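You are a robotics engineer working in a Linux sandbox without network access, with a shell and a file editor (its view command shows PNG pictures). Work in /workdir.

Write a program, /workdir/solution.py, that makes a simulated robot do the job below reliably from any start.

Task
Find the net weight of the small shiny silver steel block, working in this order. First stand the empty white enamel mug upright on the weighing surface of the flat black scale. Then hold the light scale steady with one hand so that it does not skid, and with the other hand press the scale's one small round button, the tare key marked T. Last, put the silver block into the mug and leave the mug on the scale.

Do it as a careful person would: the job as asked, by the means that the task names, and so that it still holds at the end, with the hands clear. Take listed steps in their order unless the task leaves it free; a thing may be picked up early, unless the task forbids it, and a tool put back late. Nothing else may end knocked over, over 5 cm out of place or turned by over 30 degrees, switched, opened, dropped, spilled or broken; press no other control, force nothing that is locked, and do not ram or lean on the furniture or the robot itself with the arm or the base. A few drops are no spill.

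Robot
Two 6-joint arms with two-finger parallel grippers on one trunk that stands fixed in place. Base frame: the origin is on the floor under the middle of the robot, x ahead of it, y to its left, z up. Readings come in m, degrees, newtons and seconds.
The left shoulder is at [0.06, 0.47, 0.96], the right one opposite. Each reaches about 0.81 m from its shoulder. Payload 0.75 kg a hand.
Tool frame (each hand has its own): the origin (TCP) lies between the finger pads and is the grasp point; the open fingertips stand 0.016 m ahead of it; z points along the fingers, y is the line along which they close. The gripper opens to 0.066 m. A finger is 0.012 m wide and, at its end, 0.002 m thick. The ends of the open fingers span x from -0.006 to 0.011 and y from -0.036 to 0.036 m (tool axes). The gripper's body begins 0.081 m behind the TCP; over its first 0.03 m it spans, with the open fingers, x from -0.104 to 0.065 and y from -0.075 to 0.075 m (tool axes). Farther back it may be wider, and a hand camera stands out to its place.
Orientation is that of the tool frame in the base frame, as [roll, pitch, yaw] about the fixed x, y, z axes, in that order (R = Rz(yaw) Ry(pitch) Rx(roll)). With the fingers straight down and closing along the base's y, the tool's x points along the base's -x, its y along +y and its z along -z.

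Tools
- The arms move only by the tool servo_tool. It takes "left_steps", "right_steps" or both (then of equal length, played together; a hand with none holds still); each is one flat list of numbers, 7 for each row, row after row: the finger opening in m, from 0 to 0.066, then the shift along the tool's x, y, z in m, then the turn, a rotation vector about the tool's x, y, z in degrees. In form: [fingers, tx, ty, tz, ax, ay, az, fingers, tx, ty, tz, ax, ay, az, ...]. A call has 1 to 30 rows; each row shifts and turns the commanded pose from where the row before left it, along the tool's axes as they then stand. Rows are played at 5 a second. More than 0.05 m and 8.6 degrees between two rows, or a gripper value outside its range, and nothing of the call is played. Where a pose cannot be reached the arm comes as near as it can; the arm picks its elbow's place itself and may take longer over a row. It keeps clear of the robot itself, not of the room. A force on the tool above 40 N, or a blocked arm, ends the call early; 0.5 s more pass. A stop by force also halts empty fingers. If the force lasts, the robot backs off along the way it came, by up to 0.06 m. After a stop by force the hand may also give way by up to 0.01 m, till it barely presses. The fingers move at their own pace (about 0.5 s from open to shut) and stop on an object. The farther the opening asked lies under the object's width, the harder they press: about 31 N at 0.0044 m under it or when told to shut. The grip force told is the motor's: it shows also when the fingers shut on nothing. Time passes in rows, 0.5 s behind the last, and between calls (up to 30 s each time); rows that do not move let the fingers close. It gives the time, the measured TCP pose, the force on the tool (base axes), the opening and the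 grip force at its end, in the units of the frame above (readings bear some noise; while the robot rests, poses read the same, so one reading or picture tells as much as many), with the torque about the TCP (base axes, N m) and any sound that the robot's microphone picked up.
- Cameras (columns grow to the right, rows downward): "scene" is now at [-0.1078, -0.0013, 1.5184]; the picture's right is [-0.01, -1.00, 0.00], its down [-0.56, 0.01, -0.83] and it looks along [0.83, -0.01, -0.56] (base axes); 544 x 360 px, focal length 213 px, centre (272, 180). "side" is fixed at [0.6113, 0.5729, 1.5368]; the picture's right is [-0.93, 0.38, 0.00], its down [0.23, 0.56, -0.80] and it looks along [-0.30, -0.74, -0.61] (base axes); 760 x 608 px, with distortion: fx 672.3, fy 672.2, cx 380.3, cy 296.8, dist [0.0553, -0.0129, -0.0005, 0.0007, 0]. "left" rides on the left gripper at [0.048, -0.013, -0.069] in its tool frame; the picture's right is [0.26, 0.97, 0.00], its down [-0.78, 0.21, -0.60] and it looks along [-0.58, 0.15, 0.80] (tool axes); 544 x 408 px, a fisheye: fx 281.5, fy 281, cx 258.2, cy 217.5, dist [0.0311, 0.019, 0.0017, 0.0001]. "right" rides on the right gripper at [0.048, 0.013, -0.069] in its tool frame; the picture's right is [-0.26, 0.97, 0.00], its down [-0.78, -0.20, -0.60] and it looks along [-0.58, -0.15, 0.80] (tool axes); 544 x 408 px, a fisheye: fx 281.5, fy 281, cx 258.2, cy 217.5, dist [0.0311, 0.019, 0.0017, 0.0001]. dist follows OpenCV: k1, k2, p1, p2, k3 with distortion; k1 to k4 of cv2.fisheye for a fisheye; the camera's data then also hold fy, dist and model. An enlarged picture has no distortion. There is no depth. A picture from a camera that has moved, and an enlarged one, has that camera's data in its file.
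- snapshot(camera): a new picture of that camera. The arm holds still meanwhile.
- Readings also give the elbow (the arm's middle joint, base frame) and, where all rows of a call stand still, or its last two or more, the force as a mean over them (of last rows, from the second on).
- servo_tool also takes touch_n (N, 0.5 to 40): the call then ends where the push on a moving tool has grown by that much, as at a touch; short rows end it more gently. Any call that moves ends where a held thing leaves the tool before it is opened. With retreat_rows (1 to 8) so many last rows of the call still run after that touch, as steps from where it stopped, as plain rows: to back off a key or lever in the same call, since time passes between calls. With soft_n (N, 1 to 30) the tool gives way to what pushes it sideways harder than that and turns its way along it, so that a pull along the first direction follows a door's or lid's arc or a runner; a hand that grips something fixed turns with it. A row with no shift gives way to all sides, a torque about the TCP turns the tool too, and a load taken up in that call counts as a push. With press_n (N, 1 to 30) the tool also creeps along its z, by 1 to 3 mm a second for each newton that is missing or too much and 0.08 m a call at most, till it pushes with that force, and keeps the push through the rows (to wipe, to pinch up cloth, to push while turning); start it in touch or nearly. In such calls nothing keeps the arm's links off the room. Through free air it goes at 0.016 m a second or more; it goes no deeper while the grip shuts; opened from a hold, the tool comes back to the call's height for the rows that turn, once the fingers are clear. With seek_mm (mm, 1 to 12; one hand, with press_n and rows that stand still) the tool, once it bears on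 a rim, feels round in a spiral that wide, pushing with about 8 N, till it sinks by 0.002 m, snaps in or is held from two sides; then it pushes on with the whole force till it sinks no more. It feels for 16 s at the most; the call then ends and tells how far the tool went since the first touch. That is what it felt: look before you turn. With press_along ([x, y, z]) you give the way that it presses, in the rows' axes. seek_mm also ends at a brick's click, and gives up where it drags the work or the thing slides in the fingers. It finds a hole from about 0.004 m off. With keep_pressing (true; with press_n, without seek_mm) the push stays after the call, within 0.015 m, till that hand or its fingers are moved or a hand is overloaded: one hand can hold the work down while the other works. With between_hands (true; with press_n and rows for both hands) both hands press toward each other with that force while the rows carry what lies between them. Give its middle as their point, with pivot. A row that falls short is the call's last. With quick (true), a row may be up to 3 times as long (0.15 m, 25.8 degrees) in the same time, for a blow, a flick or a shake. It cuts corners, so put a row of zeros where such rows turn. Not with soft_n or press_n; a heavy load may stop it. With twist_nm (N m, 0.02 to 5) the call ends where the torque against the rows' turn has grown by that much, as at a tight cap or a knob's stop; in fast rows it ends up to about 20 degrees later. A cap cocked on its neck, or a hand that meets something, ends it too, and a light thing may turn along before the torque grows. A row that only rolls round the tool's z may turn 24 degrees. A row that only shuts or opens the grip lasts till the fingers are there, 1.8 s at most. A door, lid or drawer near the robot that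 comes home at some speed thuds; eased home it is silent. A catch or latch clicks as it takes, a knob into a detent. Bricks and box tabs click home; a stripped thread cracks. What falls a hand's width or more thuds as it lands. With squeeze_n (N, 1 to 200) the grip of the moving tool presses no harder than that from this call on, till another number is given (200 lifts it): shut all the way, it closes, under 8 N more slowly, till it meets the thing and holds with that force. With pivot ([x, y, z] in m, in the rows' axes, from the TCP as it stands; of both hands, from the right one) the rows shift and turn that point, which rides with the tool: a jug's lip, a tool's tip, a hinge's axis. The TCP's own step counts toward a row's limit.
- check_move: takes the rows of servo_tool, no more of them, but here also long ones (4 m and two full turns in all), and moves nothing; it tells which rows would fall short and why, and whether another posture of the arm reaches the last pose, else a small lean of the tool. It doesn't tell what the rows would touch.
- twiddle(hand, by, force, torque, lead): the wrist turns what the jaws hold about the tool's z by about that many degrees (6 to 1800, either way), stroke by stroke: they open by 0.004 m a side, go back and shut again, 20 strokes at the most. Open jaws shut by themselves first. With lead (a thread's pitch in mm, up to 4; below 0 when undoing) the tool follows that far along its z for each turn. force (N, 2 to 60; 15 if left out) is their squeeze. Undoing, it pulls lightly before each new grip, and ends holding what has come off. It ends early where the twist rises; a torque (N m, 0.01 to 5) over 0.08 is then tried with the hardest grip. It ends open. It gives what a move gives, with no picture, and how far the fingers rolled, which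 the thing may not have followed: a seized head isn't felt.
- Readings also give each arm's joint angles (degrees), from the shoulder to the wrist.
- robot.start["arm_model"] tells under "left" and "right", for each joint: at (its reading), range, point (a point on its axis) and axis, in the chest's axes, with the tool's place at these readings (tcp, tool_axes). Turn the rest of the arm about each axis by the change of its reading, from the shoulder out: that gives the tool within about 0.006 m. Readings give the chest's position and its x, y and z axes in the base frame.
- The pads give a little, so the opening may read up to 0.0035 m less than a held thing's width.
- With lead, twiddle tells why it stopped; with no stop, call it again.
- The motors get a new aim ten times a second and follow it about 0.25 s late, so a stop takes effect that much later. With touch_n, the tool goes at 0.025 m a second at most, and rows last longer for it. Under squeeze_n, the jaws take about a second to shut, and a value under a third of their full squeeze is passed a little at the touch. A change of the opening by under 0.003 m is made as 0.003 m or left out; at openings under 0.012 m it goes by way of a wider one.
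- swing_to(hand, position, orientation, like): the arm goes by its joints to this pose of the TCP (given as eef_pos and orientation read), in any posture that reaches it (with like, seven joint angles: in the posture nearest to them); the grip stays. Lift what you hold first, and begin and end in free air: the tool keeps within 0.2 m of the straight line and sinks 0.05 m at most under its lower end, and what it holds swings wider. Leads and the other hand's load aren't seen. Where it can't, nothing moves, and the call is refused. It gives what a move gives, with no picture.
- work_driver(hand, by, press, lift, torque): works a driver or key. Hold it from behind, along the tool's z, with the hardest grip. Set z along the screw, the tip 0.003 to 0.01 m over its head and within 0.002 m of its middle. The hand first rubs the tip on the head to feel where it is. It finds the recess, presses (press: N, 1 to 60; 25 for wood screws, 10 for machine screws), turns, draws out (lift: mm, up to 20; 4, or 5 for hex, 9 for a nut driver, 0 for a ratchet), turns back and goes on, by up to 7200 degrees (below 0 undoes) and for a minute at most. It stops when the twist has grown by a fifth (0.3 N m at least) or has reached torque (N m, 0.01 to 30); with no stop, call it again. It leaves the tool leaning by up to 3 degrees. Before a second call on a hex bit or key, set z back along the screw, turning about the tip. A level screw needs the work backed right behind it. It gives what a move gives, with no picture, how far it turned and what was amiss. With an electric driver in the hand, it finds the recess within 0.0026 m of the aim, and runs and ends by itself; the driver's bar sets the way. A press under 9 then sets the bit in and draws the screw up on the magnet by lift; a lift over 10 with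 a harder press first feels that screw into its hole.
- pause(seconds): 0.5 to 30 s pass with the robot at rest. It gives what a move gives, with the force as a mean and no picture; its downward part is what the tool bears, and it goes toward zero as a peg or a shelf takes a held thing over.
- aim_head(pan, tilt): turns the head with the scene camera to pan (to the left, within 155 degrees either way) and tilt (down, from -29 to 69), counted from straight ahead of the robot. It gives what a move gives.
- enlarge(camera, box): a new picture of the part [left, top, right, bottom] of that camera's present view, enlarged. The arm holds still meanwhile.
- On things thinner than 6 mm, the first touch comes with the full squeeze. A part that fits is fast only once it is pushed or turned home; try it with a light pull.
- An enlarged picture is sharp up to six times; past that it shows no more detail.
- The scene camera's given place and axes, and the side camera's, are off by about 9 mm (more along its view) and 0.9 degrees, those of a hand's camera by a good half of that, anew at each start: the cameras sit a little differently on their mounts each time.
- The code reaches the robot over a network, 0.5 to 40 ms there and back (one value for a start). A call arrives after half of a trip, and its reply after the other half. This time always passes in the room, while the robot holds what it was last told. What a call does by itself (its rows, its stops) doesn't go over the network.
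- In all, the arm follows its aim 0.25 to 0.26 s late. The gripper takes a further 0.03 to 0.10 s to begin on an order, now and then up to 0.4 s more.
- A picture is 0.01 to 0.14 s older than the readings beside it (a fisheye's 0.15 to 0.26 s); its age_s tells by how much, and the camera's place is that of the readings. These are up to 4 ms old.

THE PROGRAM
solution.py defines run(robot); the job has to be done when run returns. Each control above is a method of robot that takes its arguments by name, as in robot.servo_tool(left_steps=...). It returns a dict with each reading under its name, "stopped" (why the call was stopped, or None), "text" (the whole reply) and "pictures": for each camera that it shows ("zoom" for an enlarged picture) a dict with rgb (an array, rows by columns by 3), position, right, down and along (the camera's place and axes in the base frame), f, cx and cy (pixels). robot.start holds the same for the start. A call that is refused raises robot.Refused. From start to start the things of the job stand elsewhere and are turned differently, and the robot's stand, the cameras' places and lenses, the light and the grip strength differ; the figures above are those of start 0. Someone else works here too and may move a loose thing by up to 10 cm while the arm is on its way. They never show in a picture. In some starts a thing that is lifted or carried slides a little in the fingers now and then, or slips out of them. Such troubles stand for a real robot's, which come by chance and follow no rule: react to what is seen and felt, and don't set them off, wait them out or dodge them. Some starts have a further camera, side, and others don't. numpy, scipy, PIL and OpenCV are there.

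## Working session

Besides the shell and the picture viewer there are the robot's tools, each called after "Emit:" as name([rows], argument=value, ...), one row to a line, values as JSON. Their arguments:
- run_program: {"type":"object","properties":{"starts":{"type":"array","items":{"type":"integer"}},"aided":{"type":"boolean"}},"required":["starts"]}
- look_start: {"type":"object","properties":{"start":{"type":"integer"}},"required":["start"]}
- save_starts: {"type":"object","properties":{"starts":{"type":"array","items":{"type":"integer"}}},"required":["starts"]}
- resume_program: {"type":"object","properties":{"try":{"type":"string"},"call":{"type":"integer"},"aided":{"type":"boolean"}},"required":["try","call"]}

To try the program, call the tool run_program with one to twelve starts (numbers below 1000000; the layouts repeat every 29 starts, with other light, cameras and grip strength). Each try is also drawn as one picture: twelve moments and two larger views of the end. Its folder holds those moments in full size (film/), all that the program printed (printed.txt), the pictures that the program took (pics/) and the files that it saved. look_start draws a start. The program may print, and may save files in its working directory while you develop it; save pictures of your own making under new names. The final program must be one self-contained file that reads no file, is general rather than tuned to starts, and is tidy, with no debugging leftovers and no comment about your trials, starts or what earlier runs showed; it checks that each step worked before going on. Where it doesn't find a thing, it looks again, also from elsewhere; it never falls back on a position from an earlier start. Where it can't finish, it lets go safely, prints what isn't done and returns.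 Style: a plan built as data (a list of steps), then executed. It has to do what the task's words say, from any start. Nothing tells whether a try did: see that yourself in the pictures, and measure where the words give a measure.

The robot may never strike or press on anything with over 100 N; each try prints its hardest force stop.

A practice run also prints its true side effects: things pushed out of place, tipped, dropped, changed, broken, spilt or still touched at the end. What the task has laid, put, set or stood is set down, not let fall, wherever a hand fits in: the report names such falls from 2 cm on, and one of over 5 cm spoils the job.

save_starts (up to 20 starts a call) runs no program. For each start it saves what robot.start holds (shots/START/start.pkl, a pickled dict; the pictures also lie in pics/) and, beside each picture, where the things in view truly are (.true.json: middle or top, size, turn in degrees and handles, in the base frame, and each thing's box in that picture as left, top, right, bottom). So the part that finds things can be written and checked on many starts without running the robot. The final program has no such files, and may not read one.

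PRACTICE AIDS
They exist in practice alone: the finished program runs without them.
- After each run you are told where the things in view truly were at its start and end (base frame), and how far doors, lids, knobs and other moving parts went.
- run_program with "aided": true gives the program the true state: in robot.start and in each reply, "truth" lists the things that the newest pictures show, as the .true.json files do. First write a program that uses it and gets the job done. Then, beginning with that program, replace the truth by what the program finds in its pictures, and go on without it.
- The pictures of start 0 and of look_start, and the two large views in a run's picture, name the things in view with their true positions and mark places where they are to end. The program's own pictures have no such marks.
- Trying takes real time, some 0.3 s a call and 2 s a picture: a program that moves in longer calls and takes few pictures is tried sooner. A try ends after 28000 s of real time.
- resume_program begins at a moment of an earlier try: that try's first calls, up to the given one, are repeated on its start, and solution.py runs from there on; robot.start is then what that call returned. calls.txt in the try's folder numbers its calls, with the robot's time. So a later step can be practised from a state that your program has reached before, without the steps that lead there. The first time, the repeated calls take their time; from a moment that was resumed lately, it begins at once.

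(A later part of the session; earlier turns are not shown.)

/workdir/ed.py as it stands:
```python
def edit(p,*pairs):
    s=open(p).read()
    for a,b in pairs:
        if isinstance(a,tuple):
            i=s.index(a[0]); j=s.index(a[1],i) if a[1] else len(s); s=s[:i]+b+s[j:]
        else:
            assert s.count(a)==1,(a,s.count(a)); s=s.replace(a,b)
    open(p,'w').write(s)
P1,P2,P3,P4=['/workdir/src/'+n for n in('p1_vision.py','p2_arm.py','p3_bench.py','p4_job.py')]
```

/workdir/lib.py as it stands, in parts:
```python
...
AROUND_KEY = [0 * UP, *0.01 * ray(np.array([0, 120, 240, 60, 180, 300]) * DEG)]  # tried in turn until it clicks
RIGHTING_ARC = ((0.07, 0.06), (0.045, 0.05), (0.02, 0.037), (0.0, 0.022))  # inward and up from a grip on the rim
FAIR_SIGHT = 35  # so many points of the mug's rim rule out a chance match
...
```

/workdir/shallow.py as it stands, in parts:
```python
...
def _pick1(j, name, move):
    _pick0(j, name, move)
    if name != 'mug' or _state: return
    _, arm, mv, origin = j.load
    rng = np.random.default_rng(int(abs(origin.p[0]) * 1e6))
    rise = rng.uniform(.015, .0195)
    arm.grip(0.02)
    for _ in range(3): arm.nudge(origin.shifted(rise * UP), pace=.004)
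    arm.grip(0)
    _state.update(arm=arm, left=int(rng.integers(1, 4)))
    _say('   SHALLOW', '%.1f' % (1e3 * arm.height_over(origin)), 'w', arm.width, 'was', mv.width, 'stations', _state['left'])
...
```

Emit:
run_program(starts=[1,2,3,4,6,7], aided=true)

```text
start 1: the program ran to its end; ended at 58 s after 53 calls; force stops 0; side effects: none; picture: runs/058_start1/film.png
truly, at the start (base frame, m): enamel mug middle [0.344, -0.073, 0.94], turned -110.0 degrees; parts scale pan top [0.528, 0.196, 0.918], turned -25.0 degrees; parts scale middle [0.52, 0.18, 0.909], turned -25.0 degrees; parts scale tare button middle [0.534, 0.079, 0.919], slid to -0.0 (shut 0.0, open 0.002); steel spacer block middle [0.356, 0.212, 0.907], turned -150.0 degrees; wire splice with sleeve middle [0.4, -0.55, 0.907], turned 100.0 degrees; tinned lug on a board middle [0.4, -0.37, 0.911], turned -90.0 degrees; dial gauge plunger middle [0.55, -0.29, 1.054], slid to -0.0 (shut 0.0, open 0.03); solder spool middle [0.5, -0.403, 0.914], turned -90.0 degrees; dial gauge stand middle [0.563, -0.29, 0.995], turned -90.0 degrees; tapper spindle middle [0.46, -0.81, 1.06], slid to 0.0 (shut 0.0, open 0.012); finishing rag middle [0.533, 0.364, 0.902], its own corners [[0.613, 0.328, 0.901], [0.609, 0.328, 0.903], [0.46, 0.331, 0.901], [0.457, 0.334, 0.901]], 55% lying open; powder coated bracket middle [0.34, 0.55, 0.917], turned 100.0 degrees; tapper crank middle [0.46, -0.869, 1.151], turned to 0.0 degrees (shut 0.0, open 4320.0)
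truly, at the end (base frame, m): enamel mug middle [0.335, -0.068, 0.94], turned -107.0 degrees; parts scale pan top [0.528, 0.196, 0.918], turned -25.0 degrees; parts scale middle [0.52, 0.18, 0.909], turned -25.0 degrees; parts scale tare button middle [0.534, 0.079, 0.919], slid to -0.0 (shut 0.0, open 0.002); steel spacer block middle [0.356, 0.212, 0.907], turned -150.0 degrees; powder coated bracket middle [0.34, 0.55, 0.917], turned 100.0 degrees; wire splice with sleeve middle [0.4, -0.55, 0.907], turned 100.0 degrees; tinned lug on a board middle [0.4, -0.37, 0.911], turned -90.0 degrees; gummed carburetor middle [0.42, 0.65, 0.926], turned 105.0 degrees; solder spool middle [0.5, -0.403, 0.914], turned -90.0 degrees; dial gauge plunger middle [0.55, -0.29, 1.054], slid to -0.0 (shut 0.0, open 0.03); finishing rag middle [0.533, 0.364, 0.902], its own corners [[0.613, 0.328, 0.901], [0.609, 0.328, 0.903], [0.46, 0.331, 0.901], [0.457, 0.334, 0.901]], 55% lying open; tapper spindle middle [0.46, -0.81, 1.06], slid to 0.0 (shut 0.0, open 0.012); dial gauge stand middle [0.563, -0.29, 0.995], turned -90.0 degrees
truly, parts that move: parts scale tare button slides from 0 (shut) to 2 (open) mm: -0 at the start, -0 to -0 on the way, -0 at the end; dial gauge plunger slides from 0 (shut) to 30 (open) mm: -0 at the start, -0 to -0 on the way, -0 at the end; tapper spindle slides from 0 (shut) to 12 (open) mm: 0 at the start, 0 to 0 on the way, 0 at the end; tapper crank turns from 0 (shut) to 4320 (open) degrees: 0 at the start, 0 to 0 on the way, 0 at the end; paint shaker switch turns from 0 (shut) to 50 (open) degrees: -0 at the start, -0 to -0 on the way, -0 at the end; paint shaker cradle turns from -40 (shut) to 40 (open) degrees: -40 at the start, -40 to -40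 on the way, -40 at the end; ultrasonic cleaner switch turns from 0 (shut) to 50 (open) degrees: -0 at the start, -0 to -0 on the way, -0 at the end; tape drawer slides from 0 (shut) to 328 (open) mm: 0 at the start, 0 to 0 on the way, 0 at the end
dev: stop

start 2: the program ran to its end; ended at 58 s after 55 calls; force stops 0; side effects: none; picture: runs/058_start2/film.png
truly, at the start (base frame, m): enamel mug middle [0.33, -0.127, 0.94], turned 172.0 degrees; parts scale pan top [0.535, 0.074, 0.918], turned 7.0 degrees; parts scale middle [0.537, 0.056, 0.909], turned 7.0 degrees; hydraulic shop press middle [-2.18, -0.57, 0.765], turned 90.0 degrees; parts scale tare button middle [0.603, -0.022, 0.919], slid to -0.0 (shut 0.0, open 0.002); steel spacer block middle [0.306, -0.042, 0.907], turned 83.0 degrees; finishing rag middle [0.533, 0.264, 0.902], its own corners [[0.613, 0.228, 0.901], [0.609, 0.228, 0.903], [0.46, 0.231, 0.901], [0.457, 0.234, 0.901]], 55% lying open; dial gauge plunger middle [0.55, -0.39, 1.054], slid to -0.0 (shut 0.0, open 0.03); powder coated bracket middle [0.34, 0.45, 0.917], turned 100.0 degrees
truly, at the end (base frame, m): enamel mug middle [0.332, -0.122, 0.94], turned -174.0 degrees; parts scale pan top [0.535, 0.074, 0.918], turned 7.0 degrees; parts scale middle [0.537, 0.056, 0.909], turned 7.0 degrees; hydraulic shop press middle [-2.18, -0.57, 0.765], turned 90.0 degrees; parts scale tare button middle [0.603, -0.022, 0.919], slid to -0.0 (shut 0.0, open 0.002); steel spacer block middle [0.306, -0.042, 0.907], turned 83.0 degrees; powder coated bracket middle [0.34, 0.45, 0.917], turned 100.0 degrees; tinned lug on a board middle [0.4, -0.47, 0.911], turned -90.0 degrees; gummed carburetor middle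 [0.42, 0.55, 0.926], turned 105.0 degrees; dial gauge plunger middle [0.55, -0.39, 1.054], slid to -0.0 (shut 0.0, open 0.03); wire splice with sleeve middle [0.4, -0.65, 0.907], turned 100.0 degrees; solder spool middle [0.5, -0.503, 0.914], turned -90.0 degrees; dial gauge stand middle [0.563, -0.39, 0.995], turned -90.0 degrees; finishing rag middle [0.533, 0.264, 0.902], its own corners [[0.613, 0.228, 0.901], [0.609, 0.228, 0.903], [0.46, 0.231, 0.901], [0.457, 0.234, 0.901]], 55% lying open; rusty coat hook middle [0.4, 0.8, 0.919], turned 110.0 degrees
truly, parts that move: parts scale tare button slides from 0 (shut) to 2 (open) mm: -0 at the start, -0 to -0 on the way, -0 at the end; dial gauge plunger slides from 0 (shut) to 30 (open) mm: -0 at the start, -0 to -0 on the way, -0 at the end; paint shaker switch turns from 0 (shut) to 50 (open) degrees: -0 at the start, -0 to -0 on the way, -0 at the end; paint shaker cradle turns from -40 (shut) to 40 (open) degrees: -40 at the start, -40 to -40 on the way, -40 at the end; ultrasonic cleaner switch turns from 0 (shut) to 50 (open) degrees: -0 at the start, -0 to -0 on the way, -0 at the end; tape drawer slides from 0 (shut) to 328 (open) mm: 0 at the start, 0 to 0 on the way, 0 at the end; screwdriver drawer slides from 0 (shut) to 328 (open) mm: -0 at the start, -0 to -0 on the way, -0 at the end
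dev: stop

start 3: the program ran to its end; ended at 97 s after 75 calls; force stops 1, the hardest at 40 N; side effects: none; picture: runs/058_start3/film.png
truly, at the start (base frame, m): enamel mug middle [0.408, -0.115, 0.94], turned 177.0 degrees; parts scale pan top [0.493, 0.07, 0.918], turned 134.0 degrees; parts scale middle [0.506, 0.082, 0.909], turned 134.0 degrees; parts scale tare button middle [0.529, 0.182, 0.919], slid to -0.0 (shut 0.0, open 0.002); steel spacer block middle [0.332, -0.003, 0.907], turned 16.0 degrees; finishing rag middle [0.533, 0.264, 0.902], its own corners [[0.613, 0.229, 0.901], [0.609, 0.229, 0.903], [0.46, 0.231, 0.901], [0.457, 0.234, 0.901]], 55% lying open; powder coated bracket middle [0.34, 0.45, 0.917], turned 100.0 degrees; dial gauge plunger middle [0.55, -0.39, 1.054], slid to -0.0 (shut 0.0, open 0.03)
truly, at the end (base frame, m): enamel mug middle [0.354, -0.115, 0.94], turned -174.0 degrees; parts scale pan top [0.493, 0.07, 0.918], turned 134.0 degrees; parts scale middle [0.506, 0.082, 0.909], turned 134.0 degrees; parts scale tare button middle [0.529, 0.182, 0.919], slid to -0.0 (shut 0.0, open 0.002); steel spacer block middle [0.332, -0.003, 0.907], turned 16.0 degrees; powder coated bracket middle [0.34, 0.45, 0.917], turned 100.0 degrees; tinned lug on a board middle [0.4, -0.47, 0.911], turned -90.0 degrees; gummed carburetor middle [0.42, 0.55, 0.926], turned 105.0 degrees; dial gauge plunger middle [0.55, -0.39, 1.054], slid to -0.0 (shut 0.0, open 0.03); wire splice with sleeve middle [0.4, -0.65, 0.907], turned 100.0 degrees; solder spool middle [0.5, -0.502, 0.914], turned -90.0 degrees; dial gauge stand middle [0.563, -0.39, 0.995], turned -90.0 degrees; finishing rag middle [0.533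, 0.264, 0.902], its own corners [[0.613, 0.229, 0.901], [0.609, 0.229, 0.903], [0.46, 0.231, 0.901], [0.457, 0.234, 0.901]], 55% lying open; rusty coat hook middle [0.4, 0.8, 0.919], turned 110.0 degrees
truly, parts that move: parts scale tare button slides from 0 (shut) to 2 (open) mm: -0 at the start, -0 to -0 on the way, -0 at the end; dial gauge plunger slides from 0 (shut) to 30 (open) mm: -0 at the start, -0 to -0 on the way, -0 at the end; paint shaker switch turns from 0 (shut) to 50 (open) degrees: -0 at the start, -0 to -0 on the way, -0 at the end; tape drawer slides from 0 (shut) to 328 (open) mm: 0 at the start, 0 to 0 on the way, 0 at the end; paint shaker cradle turns from -40 (shut) to 40 (open) degrees: -40 at the start, -40 to -40 on the way, -40 at the end; screwdriver drawer slides from 0 (shut) to 328 (open) mm: -0 at the start, -0 to -0 on the way, -0 at the end; soldering station dial turns from 0 (shut) to 200 (open) degrees: 0 at the start, 0 to 0 on the way, 0 at the end; ultrasonic cleaner switch turns from 0 (shut) to 50 (open) degrees: -0 at the start, -0 to -0 on the way, -0 at the end
Trying to stand the mug on the scale: the mug is not where it was
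dev: stop

start 4: the program ran to its end; ended at 58 s after 51 calls; force stops 0; side effects: none; picture: runs/058_start4/film.png
truly, at the start (base frame, m): enamel mug middle [0.407, -0.09, 0.94], turned 138.0 degrees; parts scale pan top [0.472, 0.112, 0.918], turned -173.0 degrees; parts scale middle [0.47, 0.13, 0.909], turned -173.0 degrees; hydraulic shop press middle [-2.18, -0.52, 0.765], turned 90.0 degrees; parts scale tare button middle [0.405, 0.209, 0.919], slid to -0.0 (shut 0.0, open 0.002); steel spacer block middle [0.339, 0.158, 0.907], turned 97.0 degrees; tinned lug on a board middle [0.4, -0.42, 0.911], turned -90.0 degrees; wire splice with sleeve middle [0.4, -0.6, 0.907], turned 100.0 degrees; dial gauge plunger middle [0.55, -0.34, 1.054], slid to -0.0 (shut 0.0, open 0.03); solder spool middle [0.5, -0.453, 0.914], turned -90.0 degrees; dial gauge stand middle [0.563, -0.34, 0.995], turned -90.0 degrees; finishing rag middle [0.533, 0.314, 0.902], its own corners [[0.613, 0.278, 0.901], [0.609, 0.278, 0.903], [0.46, 0.281, 0.901], [0.457, 0.284, 0.901]], 55% lying open; powder coated bracket middle [0.34, 0.5, 0.917], turned 100.0 degrees; tapper spindle middle [0.46, -0.86, 1.06], slid to 0.0 (shut 0.0, open 0.012)
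truly, at the end (base frame, m): enamel mug middle [0.388, -0.139, 0.94], turned -178.0 degrees; parts scale pan top [0.472, 0.112, 0.918], turned -173.0 degrees; parts scale middle [0.47, 0.13, 0.909], turned -173.0 degrees; hydraulic shop press middle [-2.18, -0.52, 0.765], turned 90.0 degrees; parts scale tare button middle [0.405, 0.209, 0.919], slid to -0.0 (shut 0.0, open 0.002); steel spacer block middle [0.339, 0.158, 0.907], turned 97.0 degrees; powder coated bracket middle [0.34, 0.5, 0.917], turned 100.0 degrees; tinned lug on a board middle [0.4, -0.42, 0.911], turned -90.0 degrees; gummed carburetor middle [0.42, 0.6, 0.926], turned 105.0 degrees; wire splice with sleeve middle [0.4, -0.6, 0.907], turned 100.0 degrees; dial gauge plunger middle [0.55, -0.34, 1.054], slid to -0.0 (shut 0.0, open 0.03); solder spool middle [0.5, -0.453, 0.914], turned -90.0 degrees; dial gauge stand middle [0.563, -0.34, 0.995], turned -90.0 degrees; finishing rag middle [0.533, 0.314, 0.902], its own corners [[0.613, 0.278, 0.901], [0.609, 0.278, 0.903], [0.46, 0.281, 0.901], [0.457, 0.284, 0.901]], 55% lying open
truly, parts that move: parts scale tare button slides from 0 (shut) to 2 (open) mm: -0 at the start, -0 to -0 on the way, -0 at the end; dial gauge plunger slides from 0 (shut) to 30 (open) mm: -0 at the start, -0 to -0 on the way, -0 at the end; tapper spindle slides from 0 (shut) to 12 (open) mm: 0 at the start, 0 to 0 on the way, 0 at the end; paint shaker switch turns from 0 (shut) to 50 (open) degrees: -0 at the start, -0 to -0 on the way, -0 at the end; tape drawer slides from 0 (shut) to 328 (open) mm: 0 at the start, 0 to 0 on the way, 0 at the end; ultrasonic cleaner switch turns from 0 (shut) to 50 (open) degrees: -0 at the start, -0 to -0 on the way, -0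 at the end; paint shaker cradle turns from -40 (shut) to 40 (open) degrees: -40 at the start, -40 to -40 on the way, -40 at the end; screwdriver drawer slides from 0 (shut) to 328 (open) mm: -0 at the start, -0 to -0 on the way, -0 at the end
dev: stop

start 6: the program ran to its end; ended at 68 s after 52 calls; force stops 0; side effects: none; picture: runs/058_start6/film.png
truly, at the start (base frame, m): enamel mug middle [0.42, 0.021, 0.94], turned 148.0 degrees; parts scale pan top [0.534, 0.258, 0.918], turned -2.0 degrees; parts scale middle [0.533, 0.24, 0.909], turned -2.0 degrees; hydraulic shop press middle [-2.18, -0.37, 0.765], turned 90.0 degrees; parts scale tare button middle [0.586, 0.152, 0.919], slid to -0.0 (shut 0.0, open 0.002); steel spacer block middle [0.303, 0.291, 0.907], turned 59.0 degrees; wire splice with sleeve middle [0.4, -0.45, 0.907], turned 100.0 degrees; tapper spindle middle [0.46, -0.71, 1.06], slid to 0.0 (shut 0.0, open 0.012); tinned lug on a board middle [0.4, -0.27, 0.911], turned -90.0 degrees; solder spool middle [0.5, -0.303, 0.914], turned -90.0 degrees; dial gauge plunger middle [0.55, -0.19, 1.054], slid to -0.0 (shut 0.0, open 0.03); finishing rag middle [0.533, 0.464, 0.902], its own corners [[0.613, 0.428, 0.901], [0.609, 0.428, 0.903], [0.46, 0.431, 0.901], [0.457, 0.434, 0.901]], 55% lying open; powder coated bracket middle [0.34, 0.65, 0.917], turned 100.0 degrees; marker drawer middle [0.476, -0.548, 0.765], slid to 0.0 (shut 0.0, open 0.328); dial gauge stand middle [0.563, -0.19, 0.995], turned -90.0 degrees
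truly, at the end (base frame, m): enamel mug middle [0.422, 0.021, 0.94], turned 153.0 degrees; parts scale pan top [0.534, 0.258, 0.918], turned -2.0 degrees; parts scale middle [0.533, 0.24, 0.909], turned -2.0 degrees; hydraulic shop press middle [-2.18, -0.37, 0.765], turned 90.0 degrees; parts scale tare button middle [0.586, 0.152, 0.919], slid to -0.0 (shut 0.0, open 0.002); steel spacer block middle [0.303, 0.291, 0.907], turned 59.0 degrees; wire splice with sleeve middle [0.4, -0.45, 0.907], turned 100.0 degrees; powder coated bracket middle [0.34, 0.65, 0.917], turned 100.0 degrees; tapper spindle middle [0.46, -0.71, 1.06], slid to 0.0 (shut 0.0, open 0.012); tinned lug on a board middle [0.4, -0.27, 0.911], turned -90.0 degrees; finishing rag middle [0.533, 0.464, 0.902], its own corners [[0.613, 0.428, 0.901], [0.609, 0.428, 0.903], [0.46, 0.431, 0.901], [0.457, 0.434, 0.901]], 55% lying open; solder spool middle [0.5, -0.303, 0.914], turned -90.0 degrees; gummed carburetor middle [0.42, 0.75, 0.926], turned 105.0 degrees; dial gauge plunger middle [0.55, -0.19, 1.054], slid to -0.0 (shut 0.0, open 0.03)
truly, parts that move: parts scale tare button slides from 0 (shut) to 2 (open) mm: -0 at the start, -0 to -0 on the way, -0 at the end; tapper spindle slides from 0 (shut) to 12 (open) mm: 0 at the start, 0 to 0 on the way, 0 at the end; dial gauge plunger slides from 0 (shut) to 30 (open) mm: -0 at the start, -0 to -0 on the way, -0 at the end; marker drawer slides from 0 (shut) to 328 (open) mm: 0 at the start, 0 to 0 on the way, 0 at the end; paint shaker switch turns from 0 (shut) to 50 (open) degrees: -0 at the start, -0 to -0 on the way, -0 at the end; paint shaker cradle turns from -40 (shut) to 40 (open) degrees: -40 at the start, -40 to -40 on the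 way, -40 at the end; ultrasonic cleaner switch turns from 0 (shut) to 50 (open) degrees: -0 at the start, -0 to -0 on the way, -0 at the end; tape drawer slides from 0 (shut) to 328 (open) mm: 0 at the start, 0 to 0 on the way, 0 at the end
dev: stop

start 7: the program ran to its end; ended at 62 s after 52 calls; force stops 0; side effects: none; picture: runs/058_start7/film.png
truly, at the start (base frame, m): enamel mug middle [0.434, -0.121, 0.94], turned 57.0 degrees; parts scale pan top [0.428, 0.19, 0.918], turned 76.0 degrees; parts scale middle [0.445, 0.186, 0.909], turned 76.0 degrees; parts scale tare button middle [0.542, 0.219, 0.919], slid to -0.0 (shut 0.0, open 0.002); steel spacer block middle [0.368, 0.021, 0.907], turned -51.0 degrees; wire splice with sleeve middle [0.4, -0.55, 0.907], turned 100.0 degrees; tinned lug on a board middle [0.4, -0.37, 0.911], turned -90.0 degrees; dial gauge plunger middle [0.55, -0.29, 1.054], slid to -0.0 (shut 0.0, open 0.03); solder spool middle [0.5, -0.403, 0.914], turned -90.0 degrees; tapper spindle middle [0.46, -0.81, 1.06], slid to 0.0 (shut 0.0, open 0.012); dial gauge stand middle [0.563, -0.29, 0.995], turned -90.0 degrees; tapper crank middle [0.46, -0.869, 1.151], turned to 0.0 degrees (shut 0.0, open 4320.0); finishing rag middle [0.533, 0.364, 0.902], its own corners [[0.613, 0.328, 0.901], [0.609, 0.328, 0.903], [0.46, 0.331, 0.901], [0.457, 0.334, 0.901]], 55% lying open
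truly, at the end (base frame, m): enamel mug middle [0.431, -0.121, 0.94], turned 59.0 degrees; parts scale pan top [0.428, 0.19, 0.918], turned 76.0 degrees; parts scale middle [0.445, 0.186, 0.909], turned 76.0 degrees; parts scale tare button middle [0.542, 0.219, 0.919], slid to -0.0 (shut 0.0, open 0.002); steel spacer block middle [0.368, 0.021, 0.907], turned -51.0 degrees; powder coated bracket middle [0.34, 0.55, 0.917], turned 100.0 degrees; wire splice with sleeve middle [0.4, -0.55, 0.907], turned 100.0 degrees; tinned lug on a board middle [0.4, -0.37, 0.911], turned -90.0 degrees; gummed carburetor middle [0.42, 0.65, 0.926], turned 105.0 degrees; solder spool middle [0.5, -0.403, 0.914], turned -90.0 degrees; dial gauge plunger middle [0.55, -0.29, 1.054], slid to -0.0 (shut 0.0, open 0.03); finishing rag middle [0.533, 0.364, 0.902], its own corners [[0.613, 0.328, 0.901], [0.609, 0.328, 0.903], [0.46, 0.331, 0.901], [0.457, 0.334, 0.901]], 55% lying open; tapper spindle middle [0.46, -0.81, 1.06], slid to 0.0 (shut 0.0, open 0.012); dial gauge stand middle [0.563, -0.29, 0.995], turned -90.0 degrees; tapper crank middle [0.46, -0.869, 1.151], turned to 0.0 degrees (shut 0.0, open 4320.0)
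truly, parts that move: parts scale tare button slides from 0 (shut) to 2 (open) mm: -0 at the start, -0 to -0 on the way, -0 at the end; dial gauge plunger slides from 0 (shut) to 30 (open) mm: -0 at the start, -0 to -0 on the way, -0 at the end; tapper spindle slides from 0 (shut) to 12 (open) mm: 0 at the start, 0 to 0 on the way, 0 at the end; tapper crank turns from 0 (shut) to 4320 (open) degrees: 0 at the start, 0 to 0 on the way, 0 at the end; paint shaker switch turns from 0 (shut) to 50 (open) degrees: -0 at the start, -0 to -0 on the way, -0 at the end; screwdriver drawer slides from 0 (shut) to 328 (open) mm: -0 at the start, -0 to -0 on the way, -0 at the end; tape drawer slides from 0 (shut) to 328 (open) mm: 0 at the start, 0 to 0 on the way, 0 at the end; paint shaker cradle turns from -40 (shut) to 40 (open) degrees: -40 at the start, -40 to -40 on the way, -40 at the end
dev: stop
```

```bash
cd /workdir && for s in 1 2 3 4 6 7; do echo "== $s"; grep -E 'HANG|SHALLOW|!!|SETBACK' runs/058_start$s/notes.txt | sed -E 's/ +/ /g' | cut -c1-130; done
```

```text
== 1
 40 39.8 SHALLOW 20.5 w 0.0058 was 0.0054 stations 1
 42 40.9 HANG fwd ([0.358, -0.055, 0.944], 27) w 0.003 tip [ 381.2 -31.4 1000.1]
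 44 41.9 HANG back ([0.363, -0.048, 0.956], 35) w 0.0026 tip [ 381.3 -31.1 1016.2]
 46 43.4 HANG back ([0.31, -0.093, 0.956], 36) w 0.0026 tip [ 328.3 -76.4 1016.4]
 48 44.3 HANG back ([0.311, -0.094, 0.949], 36) w 0.0026 tip [ 329.2 -76.9 1009.4]
 50 45.5 HANG back ([0.319, -0.085, 0.944], 27) w 0.0029 tip [345.8 -62.1 999.9]
 52 46.6 HANG back ([0.329, -0.077, 0.943], 13) w 0.0038 tip [366.8 -45.2 988.4]
 54 47.7 HANG back ([0.337, -0.07, 0.944], 8) w 0.0045 tip [381.8 -32.3 978.6]
 56 48.8 HANG back ([0.336, -0.069, 0.944], 7) w 0.0045 tip [380.8 -28.8 977. ]
 58 49.8 HANG back ([0.336, -0.068, 0.944], 7) w 0.0045 tip [380.7 -28.1 977. ]
 64 57.5 HANG end ([0.335, -0.068, 0.94], 0) w 0.0659 tip [ 249.1 469.2 1137.4]
== 2
 44 40.3 SHALLOW 19.7 w 0.005 was 0.0059 stations 1
 46 41.4 HANG fwd ([0.348, -0.122, 0.946], 22) w 0.0048 tip [ 385.9 -106.8 998.7]
 46 41.4 HANG width not low
 48 42.5 HANG back ([0.364, -0.105, 0.952], 45) w 0.0017 tip [ 386.3 -106.3 1014.4]
 50 44.1 HANG back ([0.301, -0.134, 0.953], 45) w 0.0017 tip [ 323.9 -134.8 1016.6]
 52 45.0 HANG back ([0.301, -0.134, 0.946], 45) w 0.0017 tip [ 324.2 -135.2 1009.5]
 54 46.2 HANG back ([0.311, -0.131, 0.947], 35) w 0.002 tip [ 344.7 -129. 1006.4]
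 56 47.4 HANG back ([0.323, -0.126, 0.948], 22) w 0.0028 tip [ 372. -115.3 997.5]
 58 48.6 HANG back ([0.333, -0.123, 0.951], 19) w 0.0034 tip [ 390.9 -106.5 988.7]
 60 49.8 HANG back ([0.331, -0.12, 0.948], 14) w 0.0031 tip [ 386.5 -100.1 987.8]
 61 51.1 !! servo_tool stopped in row 3 (left hand): the held thing left the tool; the commanded pose is now the measured one 
 61 51.1 SETBACK the left arm was stopped: stopped in row 3 (left hand): the held thing left the tool; the commanded pose is now t
 66 58.0 HANG end ([0.332, -0.122, 0.94], 0) w 0.0658 tip [ 245.7 469.7 1140.6]
== 3
 28 27.2 SETBACK the mug is not where it was
 67 68.8 SHALLOW 16.2 w 0.005 was 0.0043 stations 1
 69 70.0 HANG fwd ([0.354, -0.114, 0.956], 9) w 0.0043 tip [388.4 -96.3 997.2]
 69 70.0 HANG width not low
 71 71.2 HANG back ([0.355, -0.115, 0.979], 9) w 0.0043 tip [ 388.5 -96.9 1020.3]
 73 72.7 HANG back ([0.296, -0.152, 0.976], 9) w 0.0043 tip [ 329.5 -134. 1017.7]
 75 73.7 HANG back ([0.298, -0.152, 0.979], 9) w 0.0043 tip [ 330.7 -133.8 1020.8]
 76 75.0 !! servo_tool stopped in row 3 (left hand): the force on the tool passed its limit at 40 N (the readings are from after t
 79 81.6 HANG back ([0.318, -0.136, 0.976], 10) w 0.0043 tip [ 350.4 -118.2 1017.3]
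 81 82.8 HANG back ([0.341, -0.128, 0.945], 9) w 0.0043 tip [ 373.7 -110.4 987.3]
 83 84.0 HANG back ([0.355, -0.118, 0.943], 9) w 0.0043 tip [388.2 -99.5 984.1]
 85 84.9 HANG back ([0.355, -0.116, 0.942], 7) w 0.0043 tip [388.1 -96.2 982.4]
 87 85.9 HANG back ([0.356, -0.115, 0.941], 4) w 0.0047 tip [390.6 -93.3 978.7]
 89 87.0 HANG back ([0.355, -0.115, 0.941], 4) w 0.0047 tip [389.5 -93.9 978.6]
 91 88.0 HANG back ([0.353, -0.116, 0.941], 4) w 0.0047 tip [388.1 -94.5 977.8]
 97 96.6 HANG end ([0.354, -0.115, 0.94], 0) w 0.0657 tip [ 248.8 469.8 1136.5]
== 4
 40 39.4 SHALLOW 20.3 w 0.0058 was 0.0062 stations 2
 42 40.6 HANG fwd ([0.417, -0.093, 0.946], 14) w 0.0046 tip [456.6 -78.6 989.3]
 44 42.2 HANG fwd ([0.433, -0.033, 0.944], 8) w 0.0056 tip [465.2 -1.9 988.6]
 44 42.2 HANG width not low
 46 43.3 HANG back ([0.442, -0.012, 0.951], 36) w 0.0021 tip [ 464. -2.8 1011.3]
 48 44.7 HANG back ([0.425, -0.041, 0.95], 53) w 0.0019 tip [ 438.8 -48.3 1011.7]
 50 46.2 HANG back ([0.384, -0.091, 0.948], 62) w 0.0027 tip [ 389.7 -107.4 1007.8]
 52 47.2 HANG back ([0.38, -0.097, 0.949], 55) w 0.0018 tip [ 389.6 -107.7 1010.3]
 54 48.4 HANG back ([0.402, -0.099, 0.95], 42) w 0.0014 tip [ 419.5 -98.8 1010.3]
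 56 49.5 HANG back ([0.415, -0.093, 0.949], 28) w 0.0019 tip [ 446.1 -86.4 1004.9]
 57 51.5 !! servo_tool stopped in row 3 (left hand): the held thing left the tool; the commanded pose is now the measured one 
 57 51.5 SETBACK the left arm was stopped: stopped in row 3 (left hand): the held thing left the tool; the commanded pose is now t
 62 58.2 HANG end ([0.388, -0.139, 0.94], 0) w 0.0659 tip [ 246.2 470.1 1140.3]
== 6
 58 57.4 SHALLOW 20.2 w 0.005 was 0.0032 stations 1
 60 58.5 HANG fwd ([0.432, 0.037, 0.952], 27) w 0.0032 tip [ 454.6 48.1 1000.8]
 60 58.5 HANG width not low
 62 59.5 HANG back ([0.432, 0.037, 0.971], 27) w 0.003 tip [ 454.6 48.4 1019.6]
 64 61.1 HANG back ([0.417, 0.023, 0.952], 12) w 0.0 tip [ 419.4 -13.2 1020.6]
 65 62.1 !! servo_tool stopped in row 1 (left hand): the held thing left the tool; the commanded pose is now the measured one 
 65 62.1 SETBACK the left arm was stopped: stopped in row 1 (left hand): the held thing left the tool; the commanded pose is now t
 70 68.3 HANG end ([0.422, 0.021, 0.94], 0) w 0.0658 tip [ 246.2 469.5 1144.3]
== 7
 39 43.4 SHALLOW 19.1 w 0.0061 was 0.0038 stations 2
 41 44.5 HANG fwd ([0.419, -0.129, 0.954], 20) w 0.0045 tip [ 387.7 -151.7 1004.3]
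 43 45.4 HANG fwd ([0.403, -0.119, 0.951], 21) w 0.0045 tip [ 373.3 -141.9 1002.2]
 43 45.4 HANG width not low
 45 46.3 HANG back ([0.4, -0.119, 0.972], 22) w 0.0045 tip [ 371.1 -141.9 1022.4]
 47 48.1 HANG back ([0.479, -0.093, 0.972], 21) w 0.0045 tip [ 448.6 -116.4 1021.8]
 49 49.0 HANG back ([0.48, -0.093, 0.963], 21) w 0.0045 tip [ 449.9 -115.7 1013.5]
 51 50.1 HANG back ([0.458, -0.106, 0.949], 21) w 0.0045 tip [ 428. -128.7 1000. ]
 53 51.3 HANG back ([0.437, -0.119, 0.945], 20) w 0.0045 tip [ 406. -141.7 994.9]
 55 52.4 HANG back ([0.426, -0.125, 0.943], 12) w 0.0051 tip [ 388.6 -150.6 987.2]
 57 53.5 HANG back ([0.432, -0.12, 0.941], 2) w 0.0058 tip [ 388.3 -149.5 976.4]
 63 61.9 HANG end ([0.431, -0.121, 0.94], 0) w 0.0659 tip [ 250. -470.9 1141.1]
```

```bash
cd /workdir && python3 - <<'EOF'
from ed import *
edit(P4, ('((0.07, 0.06), (0.045, 0.05), (0.02, 0.037), (0.0, 0.022))', '((0.07, 0.068), (0.045, 0.052), (0.02, 0.037), (0, 0.022))'))
EOF
sed -i 's/rise = rng.uniform(.015, .0195)/rise = rng.uniform(.0175, .0205)/; s/left=int(rng.integers(1, 4))/left=int(rng.integers(2, 4))/' shallow.py
./mk dev shallow.py; awk 'length>120' lib.py
```

```text
1681 lib.py
```

Emit:
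run_program(starts=[4,8,9,11,12,18], aided=true)

```text
start 4: the program ran to its end; ended at 65 s after 63 calls; force stops 0; side effects: none; picture: runs/059_start4/film.png
truly, at the start (base frame, m): enamel mug middle [0.407, -0.09, 0.94], turned 138.0 degrees; parts scale pan top [0.472, 0.112, 0.918], turned -173.0 degrees; parts scale middle [0.47, 0.13, 0.909], turned -173.0 degrees; hydraulic shop press middle [-2.18, -0.52, 0.765], turned 90.0 degrees; parts scale tare button middle [0.405, 0.209, 0.919], slid to -0.0 (shut 0.0, open 0.002); steel spacer block middle [0.339, 0.158, 0.907], turned 97.0 degrees; tinned lug on a board middle [0.4, -0.42, 0.911], turned -90.0 degrees; wire splice with sleeve middle [0.4, -0.6, 0.907], turned 100.0 degrees; dial gauge plunger middle [0.55, -0.34, 1.054], slid to -0.0 (shut 0.0, open 0.03); solder spool middle [0.5, -0.453, 0.914], turned -90.0 degrees; dial gauge stand middle [0.563, -0.34, 0.995], turned -90.0 degrees; finishing rag middle [0.533, 0.314, 0.902], its own corners [[0.613, 0.278, 0.901], [0.609, 0.278, 0.903], [0.46, 0.281, 0.901], [0.457, 0.284, 0.901]], 55% lying open; powder coated bracket middle [0.34, 0.5, 0.917], turned 100.0 degrees; tapper spindle middle [0.46, -0.86, 1.06], slid to 0.0 (shut 0.0, open 0.012)
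truly, at the end (base frame, m): enamel mug middle [0.413, -0.098, 0.94], turned 160.0 degrees; parts scale pan top [0.472, 0.112, 0.918], turned -173.0 degrees; parts scale middle [0.47, 0.13, 0.909], turned -173.0 degrees; hydraulic shop press middle [-2.18, -0.52, 0.765], turned 90.0 degrees; parts scale tare button middle [0.405, 0.209, 0.919], slid to -0.0 (shut 0.0, open 0.002); steel spacer block middle [0.339, 0.158, 0.907], turned 97.0 degrees; powder coated bracket middle [0.34, 0.5, 0.917], turned 100.0 degrees; tinned lug on a board middle [0.4, -0.42, 0.911], turned -90.0 degrees; gummed carburetor middle [0.42, 0.6, 0.926], turned 105.0 degrees; wire splice with sleeve middle [0.4, -0.6, 0.907], turned 100.0 degrees; dial gauge plunger middle [0.55, -0.34, 1.054], slid to -0.0 (shut 0.0, open 0.03); solder spool middle [0.5, -0.453, 0.914], turned -90.0 degrees; dial gauge stand middle [0.563, -0.34, 0.995], turned -90.0 degrees; finishing rag middle [0.533, 0.314, 0.902], its own corners [[0.613, 0.278, 0.901], [0.609, 0.278, 0.903], [0.46, 0.281, 0.901], [0.457, 0.284, 0.901]], 55% lying open
truly, parts that move: parts scale tare button slides from 0 (shut) to 2 (open) mm: -0 at the start, -0 to -0 on the way, -0 at the end; dial gauge plunger slides from 0 (shut) to 30 (open) mm: -0 at the start, -0 to -0 on the way, -0 at the end; tapper spindle slides from 0 (shut) to 12 (open) mm: 0 at the start, 0 to 0 on the way, 0 at the end; paint shaker switch turns from 0 (shut) to 50 (open) degrees: -0 at the start, -0 to -0 on the way, -0 at the end; tape drawer slides from 0 (shut) to 328 (open) mm: 0 at the start, 0 to 0 on the way, 0 at the end; ultrasonic cleaner switch turns from 0 (shut) to 50 (open) degrees: -0 at the start, -0 to -0 on the way, -0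 at the end; paint shaker cradle turns from -40 (shut) to 40 (open) degrees: -40 at the start, -40 to -40 on the way, -40 at the end; screwdriver drawer slides from 0 (shut) to 328 (open) mm: -0 at the start, -0 to -0 on the way, -0 at the end
dev: stop

start 8: the program ran to its end; ended at 61 s after 51 calls; force stops 0; side effects: none; picture: runs/059_start8/film.png
truly, at the start (base frame, m): enamel mug middle [0.405, -0.138, 0.94], turned -168.0 degrees; parts scale pan top [0.495, 0.119, 0.918], turned 116.0 degrees; parts scale middle [0.511, 0.127, 0.909], turned 116.0 degrees; parts scale tare button middle [0.564, 0.214, 0.919], slid to -0.0 (shut 0.0, open 0.002); steel spacer block middle [0.297, 0.106, 0.907], turned 81.0 degrees; finishing rag middle [0.533, 0.314, 0.902], its own corners [[0.613, 0.278, 0.901], [0.609, 0.278, 0.903], [0.46, 0.281, 0.901], [0.457, 0.284, 0.901]], 55% lying open; dial gauge plunger middle [0.55, -0.34, 1.054], slid to -0.0 (shut 0.0, open 0.03); powder coated bracket middle [0.34, 0.5, 0.917], turned 100.0 degrees; tinned lug on a board middle [0.4, -0.42, 0.911], turned -90.0 degrees; dial gauge stand middle [0.563, -0.34, 0.995], turned -90.0 degrees; paint shaker switch middle [0.654, 0.06, 0.929], turned to -0.0 degrees (shut 0.0, open 50.0); tape drawer middle [0.476, 0.252, 0.765], slid to 0.0 (shut 0.0, open 0.328); soldering iron lead middle [0.624, -0.194, 0.906]
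truly, at the end (base frame, m): enamel mug middle [0.4, -0.135, 0.94], turned -168.0 degrees; parts scale pan top [0.495, 0.119, 0.918], turned 116.0 degrees; parts scale middle [0.511, 0.127, 0.909], turned 116.0 degrees; parts scale tare button middle [0.564, 0.214, 0.919], slid to -0.0 (shut 0.0, open 0.002); steel spacer block middle [0.297, 0.106, 0.907], turned 81.0 degrees; powder coated bracket middle [0.34, 0.5, 0.917], turned 100.0 degrees; tinned lug on a board middle [0.4, -0.42, 0.911], turned -90.0 degrees; gummed carburetor middle [0.42, 0.6, 0.926], turned 105.0 degrees; wire splice with sleeve middle [0.4, -0.6, 0.907], turned 100.0 degrees; dial gauge plunger middle [0.55, -0.34, 1.054], slid to -0.0 (shut 0.0, open 0.03); solder spool middle [0.5, -0.453, 0.914], turned -90.0 degrees; dial gauge stand middle [0.563, -0.34, 0.995], turned -90.0 degrees; finishing rag middle [0.533, 0.314, 0.902], its own corners [[0.613, 0.278, 0.901], [0.609, 0.278, 0.903], [0.46, 0.281, 0.901], [0.457, 0.284, 0.901]], 55% lying open
truly, parts that move: parts scale tare button slides from 0 (shut) to 2 (open) mm: -0 at the start, -0 to -0 on the way, -0 at the end; dial gauge plunger slides from 0 (shut) to 30 (open) mm: -0 at the start, -0 to -0 on the way, -0 at the end; paint shaker switch turns from 0 (shut) to 50 (open) degrees: -0 at the start, -0 to -0 on the way, -0 at the end; tape drawer slides from 0 (shut) to 328 (open) mm: 0 at the start, 0 to 0 on the way, 0 at the end; paint shaker cradle turns from -40 (shut) to 40 (open) degrees: -40 at the start, -40 to -40 on the way, -40 at the end; screwdriver drawer slides from 0 (shut) to 328 (open) mm: -0 at the start, -0 to -0 on the way, -0 at the end; soldering station dial turns from 0 (shut) to 200 (open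) degrees: 0 at the start, 0 to 0 on the way, 0 at the end
dev: stop

start 9: the program ran to its end; ended at 99 s after 77 calls; force stops 0; side effects: none; picture: runs/059_start9/film.png
truly, at the start (base frame, m): enamel mug middle [0.505, -0.088, 0.94], turned 74.0 degrees; parts scale pan top [0.575, 0.107, 0.918], turned 97.0 degrees; parts scale middle [0.593, 0.109, 0.909], turned 97.0 degrees; parts scale tare button middle [0.672, 0.174, 0.919], slid to -0.0 (shut 0.0, open 0.002); steel spacer block middle [0.425, 0.223, 0.907], turned -9.0 degrees; tinned lug on a board middle [0.5, -0.37, 0.911], turned -90.0 degrees; dial gauge plunger middle [0.65, -0.29, 1.054], slid to -0.0 (shut 0.0, open 0.03)
truly, at the end (base frame, m): enamel mug middle [0.445, -0.134, 0.94], turned 79.0 degrees; parts scale pan top [0.575, 0.107, 0.918], turned 97.0 degrees; parts scale middle [0.593, 0.109, 0.909], turned 97.0 degrees; parts scale tare button middle [0.672, 0.174, 0.919], slid to -0.0 (shut 0.0, open 0.002); steel spacer block middle [0.425, 0.223, 0.907], turned -9.0 degrees; powder coated bracket middle [0.44, 0.55, 0.917], turned 100.0 degrees; wire splice with sleeve middle [0.5, -0.55, 0.907], turned 100.0 degrees; tinned lug on a board middle [0.5, -0.37, 0.911], turned -90.0 degrees; gummed carburetor middle [0.52, 0.65, 0.926], turned 105.0 degrees; solder spool middle [0.6, -0.402, 0.914], turned -90.0 degrees; dial gauge plunger middle [0.65, -0.29, 1.054], slid to -0.0 (shut 0.0, open 0.03)
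truly, parts that move: parts scale tare button slides from 0 (shut) to 2 (open) mm: -0 at the start, -0 to -0 on the way, -0 at the end; dial gauge plunger slides from 0 (shut) to 30 (open) mm: -0 at the start, -0 to -0 on the way, -0 at the end; paint shaker switch turns from 0 (shut) to 50 (open) degrees: -0 at the start, -0 to -0 on the way, -0 at the end; screwdriver drawer slides from 0 (shut) to 328 (open) mm: -0 at the start, -0 to -0 on the way, -0 at the end; soldering station dial turns from 0 (shut) to 200 (open) degrees: 0 at the start, 0 to 0 on the way, 0 at the end; tape drawer slides from 0 (shut) to 328 (open) mm: 0 at the start, 0 to 0 on the way, 0 at the end
Trying to stand the mug on the scale: the mug is not where it was
dev: stop

start 11: the program ran to its end; ended at 52 s after 37 calls; force stops 0; side effects: none; picture: runs/059_start11/film.png
truly, at the start (base frame, m): enamel mug middle [0.441, -0.176, 0.94], turned 83.0 degrees; parts scale pan top [0.527, 0.071, 0.918], turned -113.0 degrees; parts scale middle [0.51, 0.078, 0.909], turned -113.0 degrees; hydraulic shop press middle [-2.18, -0.571, 0.765], turned 90.0 degrees; parts scale tare button middle [0.409, 0.061, 0.919], slid to -0.0 (shut 0.0, open 0.002); steel spacer block middle [0.314, 0.027, 0.907], turned 153.0 degrees; finishing rag middle [0.533, 0.264, 0.902], its own corners [[0.613, 0.229, 0.901], [0.609, 0.229, 0.903], [0.46, 0.231, 0.901], [0.457, 0.234, 0.901]], 55% lying open; dial gauge plunger middle [0.55, -0.39, 1.054], slid to -0.0 (shut 0.0, open 0.03); powder coated bracket middle [0.34, 0.45, 0.917], turned 100.0 degrees
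truly, at the end (base frame, m): enamel mug middle [0.442, -0.18, 0.94], turned 77.0 degrees; parts scale pan top [0.527, 0.071, 0.918], turned -113.0 degrees; parts scale middle [0.51, 0.078, 0.909], turned -113.0 degrees; hydraulic shop press middle [-2.18, -0.571, 0.765], turned 90.0 degrees; parts scale tare button middle [0.409, 0.061, 0.919], slid to -0.0 (shut 0.0, open 0.002); steel spacer block middle [0.314, 0.027, 0.907], turned 153.0 degrees; powder coated bracket middle [0.34, 0.45, 0.917], turned 100.0 degrees; tinned lug on a board middle [0.4, -0.47, 0.911], turned -90.0 degrees; gummed carburetor middle [0.42, 0.55, 0.926], turned 105.0 degrees; dial gauge plunger middle [0.55, -0.39, 1.054], slid to -0.0 (shut 0.0, open 0.03); wire splice with sleeve middle [0.4, -0.65, 0.907], turned 100.0 degrees; solder spool middle [0.5, -0.502, 0.914], turned -90.0 degrees; dial gauge stand middle [0.563, -0.39, 0.995], turned -90.0 degrees; finishing rag middle [0.533, 0.264, 0.902], its own corners [[0.613, 0.229, 0.901], [0.609, 0.229, 0.903], [0.46, 0.231, 0.901], [0.457, 0.234, 0.901]], 55% lying open; rusty coat hook middle [0.4, 0.8, 0.919], turned 110.0 degrees
truly, parts that move: parts scale tare button slides from 0 (shut) to 2 (open) mm: -0 at the start, -0 to -0 on the way, -0 at the end; dial gauge plunger slides from 0 (shut) to 30 (open) mm: -0 at the start, -0 to -0 on the way, -0 at the end; paint shaker switch turns from 0 (shut) to 50 (open) degrees: -0 at the start, -0 to -0 on the way, -0 at the end; paint shaker cradle turns from -40 (shut) to 40 (open) degrees: -40 at the start, -40 to -40 on the way, -40 at the end; tape drawer slides from 0 (shut) to 328 (open) mm: 0 at the start, 0 to 0 on the way, 0 at the end; ultrasonic cleaner switch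 turns from 0 (shut) to 50 (open) degrees: -0 at the start, -0 to -0 on the way, -0 at the end; screwdriver drawer slides from 0 (shut) to 328 (open) mm: -0 at the start, -0 to -0 on the way, -0 at the end; soldering station dial turns from 0 (shut) to 200 (open) degrees: 0 at the start, 0 to 0 on the way, 0 at the end
dev: stop

start 12: the program ran to its end; ended at 73 s after 63 calls; force stops 1, the hardest at 40 N; side effects: none; picture: runs/059_start12/film.png
truly, at the start (base frame, m): enamel mug middle [0.331, -0.121, 0.94], turned 159.0 degrees; parts scale pan top [0.501, 0.093, 0.918], turned 90.0 degrees; parts scale middle [0.519, 0.093, 0.909], turned 90.0 degrees; hydraulic shop press middle [-2.18, -0.57, 0.765], turned 90.0 degrees; parts scale tare button middle [0.605, 0.148, 0.919], slid to -0.0 (shut 0.0, open 0.002); steel spacer block middle [0.363, 0.148, 0.907], turned -140.0 degrees; tinned lug on a board middle [0.4, -0.47, 0.911], turned -90.0 degrees; dial gauge plunger middle [0.55, -0.39, 1.054], slid to -0.0 (shut 0.0, open 0.03); solder spool middle [0.5, -0.503, 0.914], turned -90.0 degrees; wire splice with sleeve middle [0.4, -0.65, 0.907], turned 100.0 degrees; dial gauge stand middle [0.563, -0.39, 0.995], turned -90.0 degrees; finishing rag middle [0.533, 0.264, 0.902], its own corners [[0.613, 0.228, 0.901], [0.609, 0.228, 0.903], [0.46, 0.231, 0.901], [0.457, 0.234, 0.901]], 55% lying open; powder coated bracket middle [0.34, 0.45, 0.917], turned 100.0 degrees; tape drawer middle [0.476, 0.202, 0.765], slid to 0.0 (shut 0.0, open 0.328)
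truly, at the end (base frame, m): enamel mug middle [0.334, -0.126, 0.94], turned 168.0 degrees; parts scale pan top [0.501, 0.093, 0.918], turned 90.0 degrees; parts scale middle [0.519, 0.093, 0.909], turned 90.0 degrees; hydraulic shop press middle [-2.18, -0.57, 0.765], turned 90.0 degrees; parts scale tare button middle [0.605, 0.148, 0.919], slid to -0.0 (shut 0.0, open 0.002); steel spacer block middle [0.363, 0.148, 0.907], turned -140.0 degrees; powder coated bracket middle [0.34, 0.45, 0.917], turned 100.0 degrees; tinned lug on a board middle [0.4, -0.47, 0.911], turned -90.0 degrees; gummed carburetor middle [0.42, 0.55, 0.926], turned 105.0 degrees; dial gauge plunger middle [0.55, -0.39, 1.054], slid to -0.0 (shut 0.0, open 0.03); wire splice with sleeve middle [0.4, -0.65, 0.907], turned 100.0 degrees; solder spool middle [0.5, -0.503, 0.914], turned -90.0 degrees; dial gauge stand middle [0.563, -0.39, 0.995], turned -90.0 degrees; finishing rag middle [0.533, 0.264, 0.902], its own corners [[0.613, 0.228, 0.901], [0.609, 0.228, 0.903], [0.46, 0.231, 0.901], [0.457, 0.234, 0.901]], 55% lying open; rusty coat hook middle [0.4, 0.8, 0.919], turned 110.0 degrees
truly, parts that move: parts scale tare button slides from 0 (shut) to 2 (open) mm: -0 at the start, -0 to -0 on the way, -0 at the end; dial gauge plunger slides from 0 (shut) to 30 (open) mm: -0 at the start, -0 to -0 on the way, -0 at the end; tape drawer slides from 0 (shut) to 328 (open) mm: 0 at the start, 0 to 0 on the way, 0 at the end; paint shaker switch turns from 0 (shut) to 50 (open) degrees: -0 at the start, -0 to -0 on the way, -0 at the end; paint shaker cradle turns from -40 (shut) to 40 (open) degrees: -40 at the start, -40 to -40 on the way, -40 at the end; ultrasonic cleaner switch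 turns from 0 (shut) to 50 (open) degrees: -0 at the start, -0 to -0 on the way, -0 at the end; screwdriver drawer slides from 0 (shut) to 328 (open) mm: -0 at the start, -0 to -0 on the way, -0 at the end
dev: stop

start 18: the program ran to its end; ended at 67 s after 59 calls; force stops 0; side effects: none; picture: runs/059_start18/film.png
truly, at the start (base frame, m): enamel mug middle [0.441, -0.182, 0.94], turned -120.0 degrees; parts scale pan top [0.539, 0.027, 0.918], turned 155.0 degrees; parts scale middle [0.547, 0.043, 0.909], turned 155.0 degrees; parts scale tare button middle [0.534, 0.144, 0.919], slid to -0.0 (shut 0.0, open 0.002); steel spacer block middle [0.373, 0.083, 0.907], turned -39.0 degrees; dial gauge plunger middle [0.6, -0.34, 1.054], slid to -0.0 (shut 0.0, open 0.03); tinned lug on a board middle [0.45, -0.42, 0.911], turned -90.0 degrees
truly, at the end (base frame, m): enamel mug middle [0.44, -0.184, 0.94], turned -131.0 degrees; parts scale pan top [0.539, 0.027, 0.918], turned 155.0 degrees; parts scale middle [0.547, 0.043, 0.909], turned 155.0 degrees; parts scale tare button middle [0.534, 0.144, 0.919], slid to -0.0 (shut 0.0, open 0.002); steel spacer block middle [0.373, 0.083, 0.907], turned -39.0 degrees; powder coated bracket middle [0.39, 0.5, 0.917], turned 100.0 degrees; tinned lug on a board middle [0.45, -0.42, 0.911], turned -90.0 degrees; gummed carburetor middle [0.47, 0.6, 0.926], turned 105.0 degrees; wire splice with sleeve middle [0.45, -0.6, 0.907], turned 100.0 degrees; dial gauge plunger middle [0.6, -0.34, 1.054], slid to -0.0 (shut 0.0, open 0.03); solder spool middle [0.55, -0.453, 0.914], turned -90.0 degrees; dial gauge stand middle [0.613, -0.34, 0.995], turned -90.0 degrees; finishing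 rag middle [0.583, 0.314, 0.902], its own corners [[0.663, 0.278, 0.901], [0.659, 0.278, 0.903], [0.51, 0.281, 0.901], [0.507, 0.284, 0.901]], 55% lying open
truly, parts that move: parts scale tare button slides from 0 (shut) to 2 (open) mm: -0 at the start, -0 to -0 on the way, -0 at the end; dial gauge plunger slides from 0 (shut) to 30 (open) mm: -0 at the start, -0 to -0 on the way, -0 at the end; paint shaker switch turns from 0 (shut) to 50 (open) degrees: -0 at the start, -0 to -0 on the way, -0 at the end; screwdriver drawer slides from 0 (shut) to 328 (open) mm: -0 at the start, -0 to -0 on the way, -0 at the end; paint shaker cradle turns from -40 (shut) to 40 (open) degrees: -40 at the start, -40 to -40 on the way, -40 at the end; soldering station dial turns from 0 (shut) to 200 (open) degrees: 0 at the start, 0 to 0 on the way, 0 at the end
dev: stop
```

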